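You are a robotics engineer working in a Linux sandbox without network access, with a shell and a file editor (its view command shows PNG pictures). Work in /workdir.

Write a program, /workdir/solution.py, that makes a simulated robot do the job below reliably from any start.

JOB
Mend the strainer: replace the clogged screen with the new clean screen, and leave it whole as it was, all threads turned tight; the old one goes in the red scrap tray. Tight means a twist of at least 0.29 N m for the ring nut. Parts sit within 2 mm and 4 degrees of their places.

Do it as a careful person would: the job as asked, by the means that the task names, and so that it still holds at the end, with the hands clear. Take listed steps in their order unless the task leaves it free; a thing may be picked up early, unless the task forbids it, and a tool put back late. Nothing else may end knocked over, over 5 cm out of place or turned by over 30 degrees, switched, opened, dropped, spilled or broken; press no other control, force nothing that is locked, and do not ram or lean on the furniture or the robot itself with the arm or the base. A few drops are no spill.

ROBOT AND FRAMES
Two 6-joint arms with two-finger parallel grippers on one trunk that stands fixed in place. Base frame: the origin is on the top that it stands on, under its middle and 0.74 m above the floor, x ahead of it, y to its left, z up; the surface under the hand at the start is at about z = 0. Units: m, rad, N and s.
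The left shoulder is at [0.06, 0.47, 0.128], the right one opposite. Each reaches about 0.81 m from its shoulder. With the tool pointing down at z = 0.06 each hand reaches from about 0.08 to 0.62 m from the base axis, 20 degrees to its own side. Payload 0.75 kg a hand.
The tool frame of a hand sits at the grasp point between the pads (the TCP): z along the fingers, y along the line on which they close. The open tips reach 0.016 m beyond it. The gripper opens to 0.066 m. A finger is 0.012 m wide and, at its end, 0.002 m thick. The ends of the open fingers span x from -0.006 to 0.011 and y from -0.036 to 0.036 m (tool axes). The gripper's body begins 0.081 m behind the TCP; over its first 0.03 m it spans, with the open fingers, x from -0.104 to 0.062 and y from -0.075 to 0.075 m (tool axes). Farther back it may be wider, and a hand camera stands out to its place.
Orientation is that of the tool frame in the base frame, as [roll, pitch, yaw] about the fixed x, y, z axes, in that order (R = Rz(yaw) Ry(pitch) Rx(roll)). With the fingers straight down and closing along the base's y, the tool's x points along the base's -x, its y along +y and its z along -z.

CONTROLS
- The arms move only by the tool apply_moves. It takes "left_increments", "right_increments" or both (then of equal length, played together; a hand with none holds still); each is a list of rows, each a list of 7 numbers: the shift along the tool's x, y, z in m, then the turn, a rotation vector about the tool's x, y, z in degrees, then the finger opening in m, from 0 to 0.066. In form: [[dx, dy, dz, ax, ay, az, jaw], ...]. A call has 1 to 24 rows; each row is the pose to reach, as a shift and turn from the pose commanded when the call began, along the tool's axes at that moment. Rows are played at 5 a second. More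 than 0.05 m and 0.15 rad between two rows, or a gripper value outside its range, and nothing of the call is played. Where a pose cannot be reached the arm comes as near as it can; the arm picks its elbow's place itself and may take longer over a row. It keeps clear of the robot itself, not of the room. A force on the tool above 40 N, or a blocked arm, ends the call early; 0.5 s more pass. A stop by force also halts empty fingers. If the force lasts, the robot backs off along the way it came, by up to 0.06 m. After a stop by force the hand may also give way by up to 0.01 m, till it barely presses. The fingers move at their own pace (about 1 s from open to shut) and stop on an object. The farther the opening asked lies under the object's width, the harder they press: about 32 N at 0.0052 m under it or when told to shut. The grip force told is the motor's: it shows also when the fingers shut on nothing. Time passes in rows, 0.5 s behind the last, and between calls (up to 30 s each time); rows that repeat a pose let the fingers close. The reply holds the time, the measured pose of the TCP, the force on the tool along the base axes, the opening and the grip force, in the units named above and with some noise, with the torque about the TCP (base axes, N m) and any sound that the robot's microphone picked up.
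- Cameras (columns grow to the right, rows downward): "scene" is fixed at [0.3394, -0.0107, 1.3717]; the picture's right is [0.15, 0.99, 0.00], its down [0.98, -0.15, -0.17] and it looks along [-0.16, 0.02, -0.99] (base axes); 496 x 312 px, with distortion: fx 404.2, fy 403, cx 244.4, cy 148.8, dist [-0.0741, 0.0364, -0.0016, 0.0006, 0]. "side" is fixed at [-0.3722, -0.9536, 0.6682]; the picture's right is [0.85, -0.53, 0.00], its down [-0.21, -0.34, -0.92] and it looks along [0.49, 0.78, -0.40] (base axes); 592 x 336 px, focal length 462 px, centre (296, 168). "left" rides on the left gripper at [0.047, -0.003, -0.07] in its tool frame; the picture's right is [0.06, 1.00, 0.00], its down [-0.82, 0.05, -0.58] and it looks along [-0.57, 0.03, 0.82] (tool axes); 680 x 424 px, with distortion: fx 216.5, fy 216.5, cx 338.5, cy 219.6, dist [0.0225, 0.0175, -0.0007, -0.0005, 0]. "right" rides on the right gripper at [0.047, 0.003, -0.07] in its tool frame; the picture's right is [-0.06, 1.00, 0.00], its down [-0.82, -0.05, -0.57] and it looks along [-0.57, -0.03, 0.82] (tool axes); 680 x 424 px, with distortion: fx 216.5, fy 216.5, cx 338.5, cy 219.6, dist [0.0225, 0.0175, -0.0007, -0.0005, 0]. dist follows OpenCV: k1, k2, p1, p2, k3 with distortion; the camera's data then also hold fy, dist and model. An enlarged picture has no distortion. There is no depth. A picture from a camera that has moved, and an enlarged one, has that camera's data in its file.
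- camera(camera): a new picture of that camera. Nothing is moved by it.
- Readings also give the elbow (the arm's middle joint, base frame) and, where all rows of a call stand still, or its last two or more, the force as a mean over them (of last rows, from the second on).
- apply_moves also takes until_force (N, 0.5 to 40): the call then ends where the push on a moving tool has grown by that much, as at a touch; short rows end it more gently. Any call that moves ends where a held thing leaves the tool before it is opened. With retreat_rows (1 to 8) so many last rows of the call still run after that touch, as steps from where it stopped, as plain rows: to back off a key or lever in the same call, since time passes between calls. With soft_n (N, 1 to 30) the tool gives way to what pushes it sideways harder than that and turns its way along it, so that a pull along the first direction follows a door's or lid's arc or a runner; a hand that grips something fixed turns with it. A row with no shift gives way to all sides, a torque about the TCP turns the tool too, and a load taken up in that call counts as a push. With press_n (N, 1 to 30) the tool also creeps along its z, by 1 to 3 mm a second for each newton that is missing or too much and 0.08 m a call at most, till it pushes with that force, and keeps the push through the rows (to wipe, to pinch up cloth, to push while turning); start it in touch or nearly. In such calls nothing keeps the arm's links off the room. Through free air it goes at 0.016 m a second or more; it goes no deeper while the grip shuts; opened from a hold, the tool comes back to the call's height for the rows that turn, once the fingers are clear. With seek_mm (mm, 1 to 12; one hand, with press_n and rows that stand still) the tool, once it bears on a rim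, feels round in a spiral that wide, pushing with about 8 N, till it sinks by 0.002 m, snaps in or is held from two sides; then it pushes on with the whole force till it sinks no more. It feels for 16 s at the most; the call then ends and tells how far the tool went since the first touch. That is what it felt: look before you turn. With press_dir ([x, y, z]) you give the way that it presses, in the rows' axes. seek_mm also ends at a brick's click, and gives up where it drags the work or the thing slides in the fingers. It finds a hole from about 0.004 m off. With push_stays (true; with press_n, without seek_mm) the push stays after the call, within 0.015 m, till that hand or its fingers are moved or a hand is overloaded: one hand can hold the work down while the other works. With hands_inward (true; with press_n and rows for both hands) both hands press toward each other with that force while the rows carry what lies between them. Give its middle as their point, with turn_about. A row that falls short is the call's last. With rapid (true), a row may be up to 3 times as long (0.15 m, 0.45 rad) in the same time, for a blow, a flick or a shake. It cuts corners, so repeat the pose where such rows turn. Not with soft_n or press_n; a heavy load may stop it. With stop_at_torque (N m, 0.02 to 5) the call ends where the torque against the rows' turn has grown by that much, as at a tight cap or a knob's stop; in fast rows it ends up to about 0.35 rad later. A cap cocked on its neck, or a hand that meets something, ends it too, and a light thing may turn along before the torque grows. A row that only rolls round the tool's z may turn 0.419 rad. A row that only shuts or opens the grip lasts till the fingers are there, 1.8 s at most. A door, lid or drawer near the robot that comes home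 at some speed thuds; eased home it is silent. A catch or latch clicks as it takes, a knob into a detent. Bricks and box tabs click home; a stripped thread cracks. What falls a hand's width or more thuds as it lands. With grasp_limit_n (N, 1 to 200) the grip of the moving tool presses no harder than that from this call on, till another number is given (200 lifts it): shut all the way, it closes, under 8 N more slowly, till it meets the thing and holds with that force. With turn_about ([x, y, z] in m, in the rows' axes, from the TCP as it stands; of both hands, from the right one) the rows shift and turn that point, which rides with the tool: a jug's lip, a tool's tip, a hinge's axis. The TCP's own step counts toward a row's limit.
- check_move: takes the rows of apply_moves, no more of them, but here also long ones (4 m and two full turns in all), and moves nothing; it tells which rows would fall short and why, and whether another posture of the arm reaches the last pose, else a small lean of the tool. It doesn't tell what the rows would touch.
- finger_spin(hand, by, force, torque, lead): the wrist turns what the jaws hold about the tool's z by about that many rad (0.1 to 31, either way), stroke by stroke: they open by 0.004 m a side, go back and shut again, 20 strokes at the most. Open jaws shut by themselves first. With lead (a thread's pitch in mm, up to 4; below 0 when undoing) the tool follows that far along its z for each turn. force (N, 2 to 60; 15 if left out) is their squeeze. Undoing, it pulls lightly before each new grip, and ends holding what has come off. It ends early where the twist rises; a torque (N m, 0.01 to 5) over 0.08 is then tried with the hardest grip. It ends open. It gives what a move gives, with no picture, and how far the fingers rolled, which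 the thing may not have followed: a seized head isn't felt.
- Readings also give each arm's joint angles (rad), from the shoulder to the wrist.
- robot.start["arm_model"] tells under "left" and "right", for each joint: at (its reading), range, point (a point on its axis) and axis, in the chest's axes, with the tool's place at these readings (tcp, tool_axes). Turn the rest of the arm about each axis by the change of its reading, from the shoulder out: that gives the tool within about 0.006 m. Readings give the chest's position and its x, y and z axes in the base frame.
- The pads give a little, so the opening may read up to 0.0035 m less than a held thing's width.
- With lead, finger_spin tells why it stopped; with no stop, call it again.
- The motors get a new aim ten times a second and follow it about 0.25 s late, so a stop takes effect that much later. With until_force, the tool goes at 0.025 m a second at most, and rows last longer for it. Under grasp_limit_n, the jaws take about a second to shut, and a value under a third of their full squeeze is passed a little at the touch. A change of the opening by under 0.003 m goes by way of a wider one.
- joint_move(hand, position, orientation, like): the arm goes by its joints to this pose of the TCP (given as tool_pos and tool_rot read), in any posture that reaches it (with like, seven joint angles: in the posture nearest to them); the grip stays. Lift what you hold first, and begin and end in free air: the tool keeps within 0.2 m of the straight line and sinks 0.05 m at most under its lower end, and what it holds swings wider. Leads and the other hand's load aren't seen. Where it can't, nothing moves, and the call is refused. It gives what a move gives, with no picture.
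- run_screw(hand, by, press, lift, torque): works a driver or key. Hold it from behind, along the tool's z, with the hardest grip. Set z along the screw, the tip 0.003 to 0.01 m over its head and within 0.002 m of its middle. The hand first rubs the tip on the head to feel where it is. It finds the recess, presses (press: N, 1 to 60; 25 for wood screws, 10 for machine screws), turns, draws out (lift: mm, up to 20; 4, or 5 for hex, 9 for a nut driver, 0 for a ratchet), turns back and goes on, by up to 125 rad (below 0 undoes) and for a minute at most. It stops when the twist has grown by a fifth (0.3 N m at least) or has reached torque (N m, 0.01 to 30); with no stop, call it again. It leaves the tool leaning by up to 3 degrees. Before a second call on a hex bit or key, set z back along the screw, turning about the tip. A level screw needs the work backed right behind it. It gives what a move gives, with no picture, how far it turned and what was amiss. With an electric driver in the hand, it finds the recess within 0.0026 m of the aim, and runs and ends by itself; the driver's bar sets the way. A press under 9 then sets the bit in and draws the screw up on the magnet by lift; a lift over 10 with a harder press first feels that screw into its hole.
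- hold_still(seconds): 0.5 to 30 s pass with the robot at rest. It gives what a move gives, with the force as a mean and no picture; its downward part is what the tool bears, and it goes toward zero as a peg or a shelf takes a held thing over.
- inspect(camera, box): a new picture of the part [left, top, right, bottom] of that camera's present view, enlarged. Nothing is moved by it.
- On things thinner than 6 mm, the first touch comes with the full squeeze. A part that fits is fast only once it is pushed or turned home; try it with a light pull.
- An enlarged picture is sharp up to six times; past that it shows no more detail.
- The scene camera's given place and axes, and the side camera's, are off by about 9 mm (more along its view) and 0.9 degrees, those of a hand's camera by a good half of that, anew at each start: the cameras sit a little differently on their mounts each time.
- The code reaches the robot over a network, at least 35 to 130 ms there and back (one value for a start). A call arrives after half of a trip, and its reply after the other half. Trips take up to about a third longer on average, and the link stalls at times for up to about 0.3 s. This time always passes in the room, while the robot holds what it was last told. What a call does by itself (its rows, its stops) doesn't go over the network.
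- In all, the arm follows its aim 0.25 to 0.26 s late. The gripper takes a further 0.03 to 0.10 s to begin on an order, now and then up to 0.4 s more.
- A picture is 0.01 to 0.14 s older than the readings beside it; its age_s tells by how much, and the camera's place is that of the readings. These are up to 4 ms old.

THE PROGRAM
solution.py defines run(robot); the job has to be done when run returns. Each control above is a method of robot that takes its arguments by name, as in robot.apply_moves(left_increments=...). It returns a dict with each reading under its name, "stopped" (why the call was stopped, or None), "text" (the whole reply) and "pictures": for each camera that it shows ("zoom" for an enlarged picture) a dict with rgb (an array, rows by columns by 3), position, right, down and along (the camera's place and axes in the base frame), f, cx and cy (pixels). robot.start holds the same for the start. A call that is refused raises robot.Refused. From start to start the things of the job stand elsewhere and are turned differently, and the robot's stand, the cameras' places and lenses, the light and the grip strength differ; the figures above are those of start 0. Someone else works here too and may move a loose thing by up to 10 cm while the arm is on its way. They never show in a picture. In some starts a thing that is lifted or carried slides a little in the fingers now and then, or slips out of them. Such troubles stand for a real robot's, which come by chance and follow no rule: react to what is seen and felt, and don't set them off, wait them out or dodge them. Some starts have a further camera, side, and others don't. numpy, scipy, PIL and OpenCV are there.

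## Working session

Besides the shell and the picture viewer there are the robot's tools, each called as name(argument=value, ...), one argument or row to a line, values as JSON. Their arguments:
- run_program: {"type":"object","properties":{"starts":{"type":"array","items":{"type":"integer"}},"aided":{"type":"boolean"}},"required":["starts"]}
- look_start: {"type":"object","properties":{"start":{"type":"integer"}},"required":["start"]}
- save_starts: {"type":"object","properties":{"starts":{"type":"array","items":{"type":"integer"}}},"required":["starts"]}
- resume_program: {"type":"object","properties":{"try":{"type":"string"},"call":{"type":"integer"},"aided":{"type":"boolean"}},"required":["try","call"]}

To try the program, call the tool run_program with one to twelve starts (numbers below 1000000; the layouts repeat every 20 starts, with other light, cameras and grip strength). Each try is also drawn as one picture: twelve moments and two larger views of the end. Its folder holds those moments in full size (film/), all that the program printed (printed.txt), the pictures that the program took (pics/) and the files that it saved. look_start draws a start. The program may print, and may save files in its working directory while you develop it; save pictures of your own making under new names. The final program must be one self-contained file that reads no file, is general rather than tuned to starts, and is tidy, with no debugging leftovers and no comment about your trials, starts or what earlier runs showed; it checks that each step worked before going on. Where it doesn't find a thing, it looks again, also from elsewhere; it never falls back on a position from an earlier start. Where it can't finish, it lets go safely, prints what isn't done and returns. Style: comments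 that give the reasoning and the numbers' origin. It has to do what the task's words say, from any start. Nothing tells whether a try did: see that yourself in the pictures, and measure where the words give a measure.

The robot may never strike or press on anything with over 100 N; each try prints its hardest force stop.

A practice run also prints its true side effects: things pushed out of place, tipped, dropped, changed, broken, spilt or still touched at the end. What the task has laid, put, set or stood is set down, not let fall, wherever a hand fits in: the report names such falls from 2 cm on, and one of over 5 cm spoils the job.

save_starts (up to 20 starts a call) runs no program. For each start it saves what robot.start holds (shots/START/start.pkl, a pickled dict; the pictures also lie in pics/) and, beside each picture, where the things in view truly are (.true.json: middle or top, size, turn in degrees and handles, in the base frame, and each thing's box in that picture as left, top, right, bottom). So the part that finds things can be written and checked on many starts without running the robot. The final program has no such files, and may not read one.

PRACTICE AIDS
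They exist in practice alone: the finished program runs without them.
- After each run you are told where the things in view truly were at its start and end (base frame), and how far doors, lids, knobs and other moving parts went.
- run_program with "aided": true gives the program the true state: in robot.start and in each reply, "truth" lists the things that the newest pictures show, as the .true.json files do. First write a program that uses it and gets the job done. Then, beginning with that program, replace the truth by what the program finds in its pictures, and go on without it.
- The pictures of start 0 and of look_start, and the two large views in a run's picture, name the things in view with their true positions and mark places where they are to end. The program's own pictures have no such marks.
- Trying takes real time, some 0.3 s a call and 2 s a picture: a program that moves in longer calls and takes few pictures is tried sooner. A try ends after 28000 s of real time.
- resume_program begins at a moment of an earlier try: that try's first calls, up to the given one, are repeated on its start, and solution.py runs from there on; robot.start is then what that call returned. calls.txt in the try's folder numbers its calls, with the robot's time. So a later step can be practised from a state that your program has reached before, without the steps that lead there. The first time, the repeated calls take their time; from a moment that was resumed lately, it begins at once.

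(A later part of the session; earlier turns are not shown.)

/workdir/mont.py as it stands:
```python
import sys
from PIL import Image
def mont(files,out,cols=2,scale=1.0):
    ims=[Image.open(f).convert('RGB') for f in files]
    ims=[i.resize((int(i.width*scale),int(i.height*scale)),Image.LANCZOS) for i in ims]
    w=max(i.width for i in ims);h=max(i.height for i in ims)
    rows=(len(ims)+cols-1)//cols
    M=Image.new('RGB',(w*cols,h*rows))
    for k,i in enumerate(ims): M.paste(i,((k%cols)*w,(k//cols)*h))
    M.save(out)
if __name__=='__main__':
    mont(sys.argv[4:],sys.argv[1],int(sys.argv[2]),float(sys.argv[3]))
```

run_program(
  starts=[3010,3011,3012,3013,3014,3015,3016,3017,3018,3019],
)

```text
start 3010: the program ran to its end; ended at 669 s after 369 calls; force stops 0; side effects: none; picture: runs/041_start3010/film.png
truly, at the start (base frame, m): clean screen middle [0.322, 0.081, 0.028], turned -107.0 degrees; strainer bowl middle [0.2, 0.08, 0.071], turned -90.0 degrees; ring nut middle [0.2, 0.08, 0.046], turned -90.0 degrees; clogged screen middle [0.2, 0.08, 0.066], turned -90.0 degrees; red scrap tray top [0.35, -0.21, 0.004], turned -93.0 degrees; leaflet middle [0.505, 0.11, 0.133], turned -87.0 degrees; scrap tray middle [0.35, -0.21, 0.018], turned -93.0 degrees; descaler tub middle [0.585, -0.165, 0.048], turned -99.0 degrees; spring tub middle [0.51, -0.37, 0.03], turned -106.0 degrees; gaskets carton middle [0.605, -0.29, 0.025], turned -93.0 degrees; sealant bottle middle [0.445, 0.44, 0.051], turned -77.0 degrees; oil bottle middle [0.57, 0.395, 0.061], turned -79.0 degrees
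truly, at the end (base frame, m): clean screen middle [0.2, 0.08, 0.066], turned -106.0 degrees; strainer bowl middle [0.2, 0.079, 0.071], turned -88.0 degrees; ring nut middle [0.2, 0.08, 0.046], turned 168.0 degrees; clogged screen middle [0.352, -0.214, 0.032], turned -60.0 degrees; red scrap tray top [0.35, -0.21, 0.004], turned -93.0 degrees; scrap tray middle [0.35, -0.21, 0.018], turned -93.0 degrees; sealant bottle middle [0.445, 0.44, 0.051], turned -77.0 degrees; leaflet middle [0.505, 0.11, 0.133], turned -87.0 degrees; spring tub middle [0.51, -0.37, 0.03], turned -106.0 degrees; o-ring tub middle [0.44, 0.525, 0.028], turned -74.0 degrees; washer tub middle [0.495, -0.46, 0.022], turned -109.0 degrees
Done: the clean screen is in, the nut is tight (0.72 N m read), the old screen is scrapped.

start 3011: the program ran to its end; ended at 708 s after 381 calls; force stops 0; side effects: none; picture: runs/041_start3011/film.png
truly, at the start (base frame, m): clean screen middle [0.174, -0.014, 0.028], turned 156.0 degrees; strainer bowl middle [0.1, 0.08, 0.071], turned -90.0 degrees; ring nut middle [0.1, 0.08, 0.046], turned -90.0 degrees; clogged screen middle [0.1, 0.08, 0.066], turned -90.0 degrees; red scrap tray top [0.124, -0.144, 0.004], turned -158.0 degrees; leaflet middle [0.318, 0.171, 0.133], turned -88.0 degrees; descaler tub middle [0.485, -0.165, 0.048], turned -99.0 degrees; scrap tray middle [0.124, -0.144, 0.018], turned -158.0 degrees; oil bottle middle [0.47, 0.395, 0.061], turned -79.0 degrees; sealant bottle middle [0.345, 0.44, 0.051], turned -77.0 degrees; gaskets carton middle [0.505, -0.29, 0.025], turned -93.0 degrees; spring tub middle [0.41, -0.37, 0.03], turned -106.0 degrees; o-ring tub middle [0.34, 0.525, 0.028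], turned -74.0 degrees
truly, at the end (base frame, m): clean screen middle [0.1, 0.08, 0.066], turned 141.0 degrees; strainer bowl middle [0.1, 0.08, 0.071], turned -44.0 degrees; ring nut middle [0.1, 0.08, 0.046], turned -175.0 degrees; clogged screen middle [0.125, -0.142, 0.032], turned 179.0 degrees; red scrap tray top [0.124, -0.144, 0.004], turned -158.0 degrees; leaflet middle [0.318, 0.171, 0.133], turned -88.0 degrees; sealant bottle middle [0.345, 0.44, 0.051], turned -77.0 degrees; scrap tray middle [0.124, -0.144, 0.018], turned -158.0 degrees; spring tub middle [0.41, -0.37, 0.03], turned -106.0 degrees; o-ring tub middle [0.34, 0.525, 0.028], turned -74.0 degrees; oil bottle middle [0.47, 0.395, 0.061], turned -79.0 degrees; washer tub middle [0.395, -0.46, 0.022], turned -109.0 degrees; descaler tub middle [0.485, -0.165, 0.048], turned -99.0 degrees; gaskets carton middle [0.505, -0.29, 0.025], turned -93.0 degrees; hose tails carton middle [0.5, -0.44, 0.03], turned -86.0 degrees; grease tin middle [0.33, 0.62, 0.024], turned -71.0 degrees
Done: the clean screen is in, the nut is tight (0.63 N m read), the old screen is scrapped.

start 3012: the program ran to its end; ended at 701 s after 384 calls; force stops 0; side effects: none; picture: runs/041_start3012/film.png
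truly, at the start (base frame, m): clean screen middle [0.145, -0.005, 0.028], turned 131.0 degrees; strainer bowl middle [0.3, 0.08, 0.071], turned -90.0 degrees; ring nut middle [0.3, 0.08, 0.046], turned -90.0 degrees; clogged screen middle [0.3, 0.08, 0.066], turned -90.0 degrees; red scrap tray top [0.366, -0.151, 0.004], turned -121.0 degrees; scrap tray middle [0.366, -0.151, 0.018], turned -121.0 degrees; leaflet middle [0.596, 0.112, 0.133], turned -84.0 degrees; descaler tub middle [0.685, -0.165, 0.048], turned -99.0 degrees; spring tub middle [0.61, -0.37, 0.03], turned -106.0 degrees; sealant bottle middle [0.545, 0.44, 0.051], turned -77.0 degrees
truly, at the end (base frame, m): clean screen middle [0.3, 0.08, 0.066], turned 165.0 degrees; strainer bowl middle [0.3, 0.08, 0.071], turned -92.0 degrees; ring nut middle [0.3, 0.08, 0.046], turned 131.0 degrees; clogged screen middle [0.367, -0.149, 0.032], turned -45.0 degrees; red scrap tray top [0.366, -0.151, 0.004], turned -121.0 degrees; scrap tray middle [0.366, -0.151, 0.018], turned -121.0 degrees
Done: the clean screen is in, the nut is tight (0.62 N m read), the old screen is scrapped.

start 3013: the program ran to its end; ended at 723 s after 382 calls; force stops 0; side effects: none; picture: runs/041_start3013/film.png
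truly, at the start (base frame, m): clean screen middle [0.136, -0.089, 0.028], turned -123.0 degrees; strainer bowl middle [0.15, 0.03, 0.071], turned -90.0 degrees; ring nut middle [0.15, 0.03, 0.046], turned -90.0 degrees; clogged screen middle [0.15, 0.03, 0.066], turned -90.0 degrees; red scrap tray top [0.155, -0.212, 0.004], turned -103.0 degrees; leaflet middle [0.371, 0.096, 0.133], turned -93.0 degrees; scrap tray middle [0.155, -0.212, 0.018], turned -103.0 degrees; descaler tub middle [0.535, -0.215, 0.048], turned -99.0 degrees; spring tub middle [0.46, -0.42, 0.03], turned -106.0 degrees; gaskets carton middle [0.555, -0.34, 0.025], turned -93.0 degrees; sealant bottle middle [0.395, 0.39, 0.051], turned -77.0 degrees; washer tub middle [0.445, -0.51, 0.022], turned -109.0 degrees
truly, at the end (base frame, m): clean screen middle [0.15, 0.03, 0.066], turned 178.0 degrees; strainer bowl middle [0.15, 0.03, 0.071], turned -85.0 degrees; ring nut middle [0.15, 0.03, 0.046], turned 167.0 degrees; clogged screen middle [0.155, -0.209, 0.032], turned -91.0 degrees; red scrap tray top [0.155, -0.212, 0.004], turned -103.0 degrees; scrap tray middle [0.155, -0.212, 0.018], turned -103.0 degrees; sealant bottle middle [0.395, 0.39, 0.051], turned -77.0 degrees; leaflet middle [0.371, 0.096, 0.133], turned -93.0 degrees; o-ring tub middle [0.39, 0.475, 0.028], turned -74.0 degrees; spring tub middle [0.46, -0.42, 0.03], turned -106.0 degrees; washer tub middle [0.445, -0.51, 0.022], turned -109.0 degrees; grease tin middle [0.38, 0.57, 0.024], turned -71.0 degrees; descaler tub middle [0.535, -0.215, 0.048], turned -99.0 degrees
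Done: the clean screen is in, the nut is tight (0.61 N m read), the old screen is scrapped.

start 3014: the program ran to its end; ended at 706 s after 377 calls; force stops 0; side effects: none; picture: runs/041_start3014/film.png
truly, at the start (base frame, m): clean screen middle [0.072, 0.088, 0.028], turned 154.0 degrees; strainer bowl middle [0.2, 0.08, 0.071], turned -90.0 degrees; ring nut middle [0.2, 0.08, 0.046], turned -90.0 degrees; clogged screen middle [0.2, 0.08, 0.066], turned -90.0 degrees; red scrap tray top [0.35, -0.21, 0.004], turned -93.0 degrees; leaflet middle [0.379, 0.16, 0.133], turned -98.0 degrees; scrap tray middle [0.35, -0.21, 0.018], turned -93.0 degrees; descaler tub middle [0.585, -0.165, 0.048], turned -99.0 degrees; sealant bottle middle [0.445, 0.44, 0.051], turned -77.0 degrees; oil bottle middle [0.57, 0.395, 0.061], turned -79.0 degrees; spring tub middle [0.51, -0.37, 0.03], turned -106.0 degrees; gaskets carton middle [0.605, -0.29, 0.025], turned -93.0 degrees; o-ring tub middle [0.44, 0.525, 0.028], turned -74.0 degrees
truly, at the end (base frame, m): clean screen middle [0.2, 0.08, 0.066], turned 92.0 degrees; strainer bowl middle [0.2, 0.08, 0.071], turned -91.0 degrees; ring nut middle [0.2, 0.08, 0.046], turned 156.0 degrees; clogged screen middle [0.35, -0.208, 0.032], turned -165.0 degrees; red scrap tray top [0.35, -0.21, 0.004], turned -93.0 degrees; leaflet middle [0.379, 0.16, 0.133], turned -98.0 degrees; scrap tray middle [0.35, -0.21, 0.018], turned -93.0 degrees; sealant bottle middle [0.445, 0.44, 0.051], turned -77.0 degrees; spring tub middle [0.51, -0.37, 0.03], turned -106.0 degrees; o-ring tub middle [0.44, 0.525, 0.028], turned -74.0 degrees; washer tub middle [0.495, -0.46, 0.022], turned -109.0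 degrees
Trying again: the clean screen is no longer where it was.
Done: the clean screen is in, the nut is tight (0.64 N m read), the old screen is scrapped.

start 3015: the program ran to its end; ended at 681 s after 381 calls; force stops 0; side effects: none; picture: runs/041_start3015/film.png
truly, at the start (base frame, m): clean screen middle [0.24, 0.137, 0.028], turned -107.0 degrees; strainer bowl middle [0.25, 0.03, 0.071], turned -90.0 degrees; ring nut middle [0.25, 0.03, 0.046], turned -90.0 degrees; clogged screen middle [0.25, 0.03, 0.066], turned -90.0 degrees; red scrap tray top [0.232, -0.119, 0.004], turned -169.0 degrees; leaflet middle [0.467, 0.043, 0.133], turned -92.0 degrees; scrap tray middle [0.232, -0.119, 0.018], turned -169.0 degrees; sealant bottle middle [0.495, 0.39, 0.051], turned -77.0 degrees
truly, at the end (base frame, m): clean screen middle [0.25, 0.03, 0.066], turned -80.0 degrees; strainer bowl middle [0.25, 0.03, 0.071], turned -104.0 degrees; ring nut middle [0.25, 0.03, 0.046], turned 154.0 degrees; clogged screen middle [0.233, -0.119, 0.032], turned -165.0 degrees; red scrap tray top [0.232, -0.119, 0.004], turned -169.0 degrees; scrap tray middle [0.232, -0.119, 0.018], turned -169.0 degrees; sealant bottle middle [0.495, 0.39, 0.051], turned -77.0 degrees; leaflet middle [0.467, 0.043, 0.133], turned -92.0 degrees; o-ring tub middle [0.49, 0.475, 0.028], turned -74.0 degrees
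Trying again: the clean screen is no longer where it was.
Done: the clean screen is in, the nut is tight (0.60 N m read), the old screen is scrapped.

start 3016: the program ran to its end; ended at 644 s after 348 calls; force stops 0; side effects: none; picture: runs/041_start3016/film.png
truly, at the start (base frame, m): clean screen middle [0.185, -0.058, 0.028], turned 97.0 degrees; strainer bowl middle [0.2, 0.08, 0.071], turned -90.0 degrees; ring nut middle [0.2, 0.08, 0.046], turned -90.0 degrees; clogged screen middle [0.2, 0.08, 0.066], turned -90.0 degrees; red scrap tray top [0.35, -0.21, 0.004], turned -93.0 degrees; leaflet middle [0.504, 0.128, 0.133], turned -100.0 degrees; scrap tray middle [0.35, -0.21, 0.018], turned -93.0 degrees; descaler tub middle [0.585, -0.165, 0.048], turned -99.0 degrees; spring tub middle [0.51, -0.37, 0.03], turned -106.0 degrees; gaskets carton middle [0.605, -0.29, 0.025], turned -93.0 degrees; sealant bottle middle [0.445, 0.44, 0.051], turned -77.0 degrees; oil bottle middle [0.57, 0.395, 0.061], turned -79.0 degrees; washer tub middle [0.495, -0.46, 0.022], turned -109.0 degrees
truly, at the end (base frame, m): clean screen middle [0.2, 0.08, 0.066], turned 156.0 degrees; strainer bowl middle [0.2, 0.08, 0.071], turned -89.0 degrees; ring nut middle [0.2, 0.08, 0.046], turned 154.0 degrees; clogged screen middle [0.352, -0.209, 0.032], turned -46.0 degrees; red scrap tray top [0.35, -0.21, 0.004], turned -93.0 degrees; scrap tray middle [0.35, -0.21, 0.018], turned -93.0 degrees; sealant bottle middle [0.445, 0.44, 0.051], turned -77.0 degrees; leaflet middle [0.504, 0.128, 0.133], turned -100.0 degrees; spring tub middle [0.51, -0.37, 0.03], turned -106.0 degrees; o-ring tub middle [0.44, 0.525, 0.028], turned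 -74.0 degrees; washer tub middle [0.495, -0.46, 0.022], turned -109.0 degrees; oil bottle middle [0.57, 0.395, 0.061], turned -79.0 degrees
Done: the clean screen is in, the nut is tight (0.64 N m read), the old screen is scrapped.

start 3017: the program ran to its end; ended at 720 s after 388 calls; force stops 0; side effects: none; picture: runs/041_start3017/film.png
truly, at the start (base frame, m): clean screen middle [0.214, 0.049, 0.028], turned -105.0 degrees; strainer bowl middle [0.3, 0.08, 0.071], turned -90.0 degrees; ring nut middle [0.3, 0.08, 0.046], turned -90.0 degrees; clogged screen middle [0.3, 0.08, 0.066], turned -90.0 degrees; red scrap tray top [0.356, -0.083, 0.004], turned 58.0 degrees; scrap tray middle [0.356, -0.083, 0.018], turned 58.0 degrees; leaflet middle [0.571, 0.12, 0.133], turned -91.0 degrees; sealant bottle middle [0.545, 0.44, 0.051], turned -77.0 degrees
truly, at the end (base frame, m): clean screen middle [0.3, 0.08, 0.066], turned -106.0 degrees; strainer bowl middle [0.3, 0.08, 0.071], turned -92.0 degrees; ring nut middle [0.3, 0.08, 0.046], turned 148.0 degrees; clogged screen middle [0.358, -0.08, 0.032], turned 60.0 degrees; red scrap tray top [0.356, -0.083, 0.004], turned 58.0 degrees; scrap tray middle [0.356, -0.083, 0.018], turned 58.0 degrees
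Trying again: the left arm cannot put the clogged screen down as it is held.
Done: the clean screen is in, the nut is tight (0.61 N m read), the old screen is scrapped.

start 3018: the program ran to its end; ended at 731 s after 412 calls; force stops 0; side effects: none; picture: runs/041_start3018/film.png
truly, at the start (base frame, m): clean screen middle [0.208, -0.108, 0.028], turned 136.0 degrees; strainer bowl middle [0.3, 0.08, 0.071], turned -90.0 degrees; ring nut middle [0.3, 0.08, 0.046], turned -90.0 degrees; clogged screen middle [0.3, 0.08, 0.066], turned -90.0 degrees; red scrap tray top [0.322, -0.131, 0.004], turned 178.0 degrees; leaflet middle [0.524, 0.175, 0.133], turned -89.0 degrees; scrap tray middle [0.322, -0.131, 0.018], turned 178.0 degrees; sealant bottle middle [0.545, 0.44, 0.051], turned -77.0 degrees; descaler tub middle [0.685, -0.165, 0.048], turned -99.0 degrees; spring tub middle [0.61, -0.37, 0.03], turned -106.0 degrees
truly, at the end (base frame, m): clean screen middle [0.3, 0.08, 0.066], turned -135.0 degrees; strainer bowl middle [0.3, 0.08, 0.071], turned -106.0 degrees; ring nut middle [0.3, 0.08, 0.046], turned 110.0 degrees; clogged screen middle [0.323, -0.128, 0.032], turned -46.0 degrees; red scrap tray top [0.322, -0.131, 0.004], turned 178.0 degrees; scrap tray middle [0.322, -0.131, 0.018], turned 178.0 degrees; leaflet middle [0.524, 0.175, 0.133], turned -89.0 degrees
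Done: the clean screen is in, the nut is tight (0.67 N m read), the old screen is scrapped.

start 3019: the program ran to its end; ended at 719 s after 402 calls; force stops 0; side effects: none; picture: runs/041_start3019/film.png
truly, at the start (base frame, m): clean screen middle [0.21, -0.177, 0.028], turned -130.0 degrees; strainer bowl middle [0.3, 0.08, 0.071], turned -90.0 degrees; ring nut middle [0.3, 0.08, 0.046], turned -90.0 degrees; clogged screen middle [0.3, 0.08, 0.066], turned -90.0 degrees; red scrap tray top [0.45, -0.21, 0.004], turned -93.0 degrees; scrap tray middle [0.45, -0.21, 0.018], turned -93.0 degrees; leaflet middle [0.594, 0.127, 0.133], turned -91.0 degrees; descaler tub middle [0.685, -0.165, 0.048], turned -99.0 degrees; spring tub middle [0.61, -0.37, 0.03], turned -106.0 degrees
truly, at the end (base frame, m): clean screen middle [0.3, 0.08, 0.066], turned 168.0 degrees; strainer bowl middle [0.3, 0.08, 0.071], turned -90.0 degrees; ring nut middle [0.3, 0.08, 0.046], turned 172.0 degrees; clogged screen middle [0.451, -0.213, 0.032], turned -15.0 degrees; red scrap tray top [0.45, -0.21, 0.004], turned -93.0 degrees; scrap tray middle [0.45, -0.21, 0.018], turned -93.0 degrees
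Done: the clean screen is in, the nut is tight (0.64 N m read), the old screen is scrapped.
```

View /workdir/runs/041_start3011/film.png

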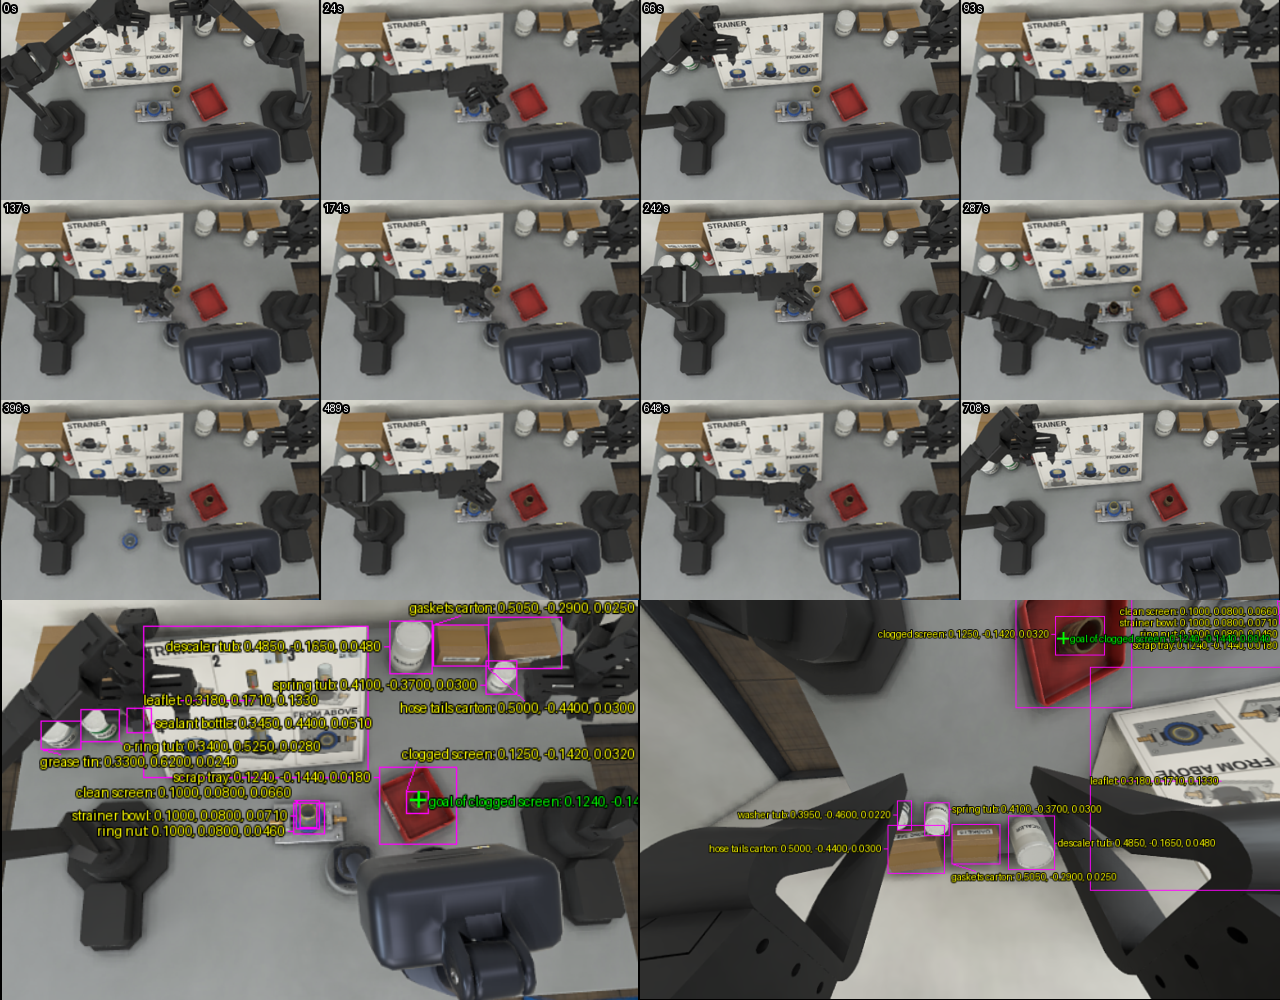

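View /workdir/runs/041_start3017/film.png

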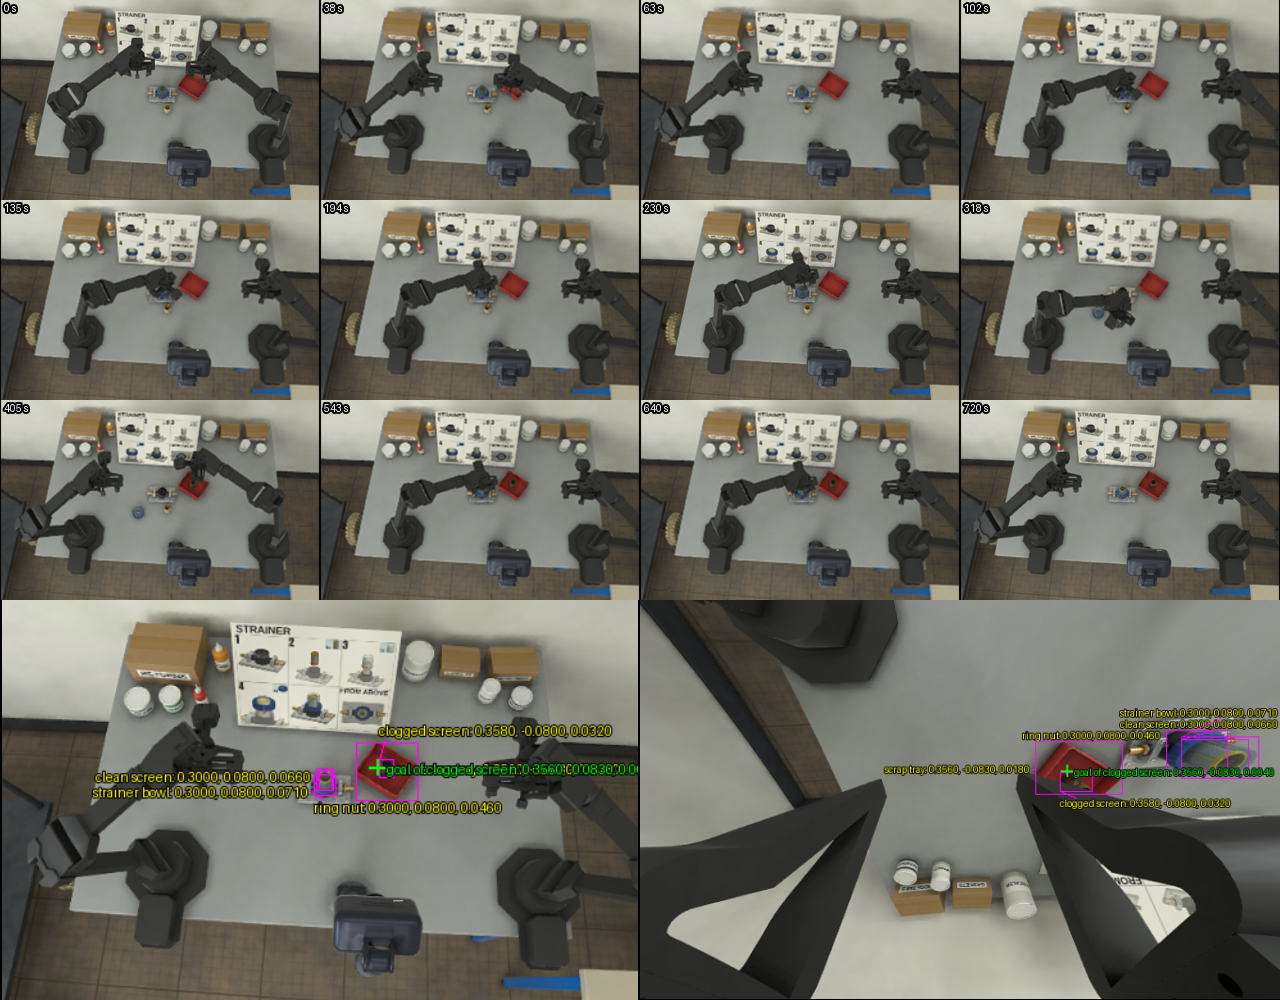

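```bash
cd /workdir; ls runs/041_start3011 runs/041_start3011/film; ls runs/041_start3011/pics | tail -8; ls runs/041_start3014/pics | head -60
```

```text
runs/041_start3011:
calls.txt
film
film.png
pics
printed.txt
solution.py

runs/041_start3011/film:
00_0s.png
01_24s.png
02_66s.png
03_93s.png
04_137s.png
05_174s.png
06_242s.png
07_287s.png
08_396s.png
09_489s.png
10_648s.png
11_708s.png
386_zoom.json
386_zoom.png
408_zoom.json
408_zoom.png
418_zoom.json
418_zoom.png
420_zoom.json
420_zoom.png
000_left.json
000_left.png
000_right.json
000_right.png
000_scene.json
000_scene.png
000_side.json
000_side.png
002_left.json
002_left.png
003_zoom.json
003_zoom.png
006_right.json
006_right.png
007_zoom.json
007_zoom.png
008_scene.json
008_scene.png
009_zoom.json
009_zoom.png
011_zoom.json
011_zoom.png
014_left.json
014_left.png
015_zoom.json
015_zoom.png
017_left.json
017_left.png
018_zoom.json
018_zoom.png
021_left.json
021_left.png
022_zoom.json
022_zoom.png
024_left.json
024_left.png
025_zoom.json
025_zoom.png
031_right.json
031_right.png
032_zoom.json
032_zoom.png
034_right.json
034_right.png
035_zoom.json
035_zoom.png
038_right.json
038_right.png
039_zoom.json
039_zoom.png
040_zoom.json
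040_zoom.png
041_zoom.json
041_zoom.png
042_zoom.json
042_zoom.png
043_zoom.json
043_zoom.png
044_zoom.json
044_zoom.png
```

```bash
cd /workdir && ls runs/041_start3011/pics/*.png | tail -6; ls runs/041_start3011/pics/*.png | sed -n 8,40p | tr '\n' ' '; python3 mont.py v/m.png 3 0.7 runs/041_start3011/pics/408_zoom.png runs/041_start3011/pics/418_zoom.png runs/041_start3011/pics/420_zoom.png $(ls runs/041_start3011/pics/*_zoom.png | sed -n '5p;7p;9p')
```

```text
runs/041_start3011/pics/371_zoom.png
runs/041_start3011/pics/379_zoom.png
runs/041_start3011/pics/386_zoom.png
runs/041_start3011/pics/408_zoom.png
runs/041_start3011/pics/418_zoom.png
runs/041_start3011/pics/420_zoom.png
runs/041_start3011/pics/007_zoom.png runs/041_start3011/pics/008_scene.png runs/041_start3011/pics/009_zoom.png runs/041_start3011/pics/010_zoom.png runs/041_start3011/pics/012_zoom.png runs/041_start3011/pics/015_left.png runs/041_start3011/pics/016_zoom.png runs/041_start3011/pics/018_left.png runs/041_start3011/pics/019_zoom.png runs/041_start3011/pics/022_left.png runs/041_start3011/pics/023_zoom.png runs/041_start3011/pics/025_left.png runs/041_start3011/pics/026_zoom.png runs/041_start3011/pics/032_right.png runs/041_start3011/pics/033_zoom.png runs/041_start3011/pics/035_right.png runs/041_start3011/pics/036_zoom.png runs/041_start3011/pics/039_right.png runs/041_start3011/pics/040_zoom.png runs/041_start3011/pics/042_right.png runs/041_start3011/pics/043_zoom.png runs/041_start3011/pics/047_zoom.png runs/041_start3011/pics/048_scene.png runs/041_start3011/pics/049_zoom.png runs/041_start3011/pics/050_scene.png runs/041_start3011/pics/051_zoom.png runs/041_start3011/pics/060_zoom.png runs/041_start3011/pics/064_zoom.png runs/041_start3011/pics/079_zoom.png runs/041_start3011/pics/087_zoom.png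 runs/041_start3011/pics/095_zoom.png runs/041_start3011/pics/105_zoom.png runs/041_start3011/pics/113_zoom.png 
```

View /workdir/v/m.png

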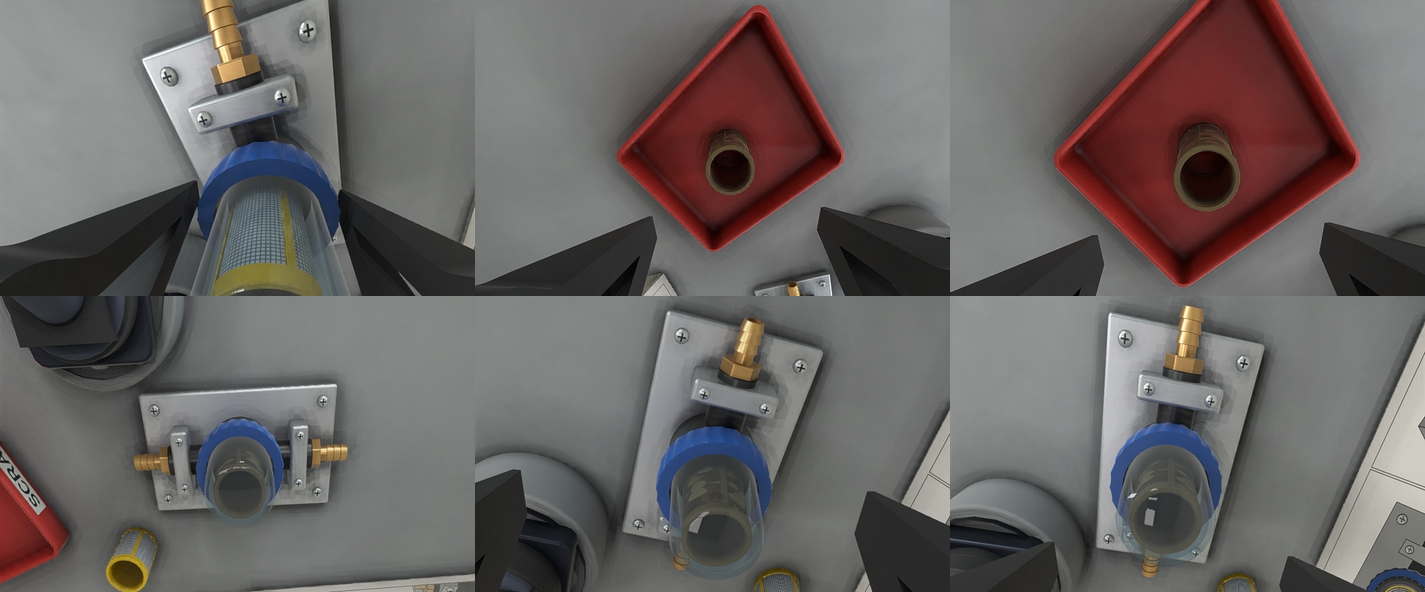

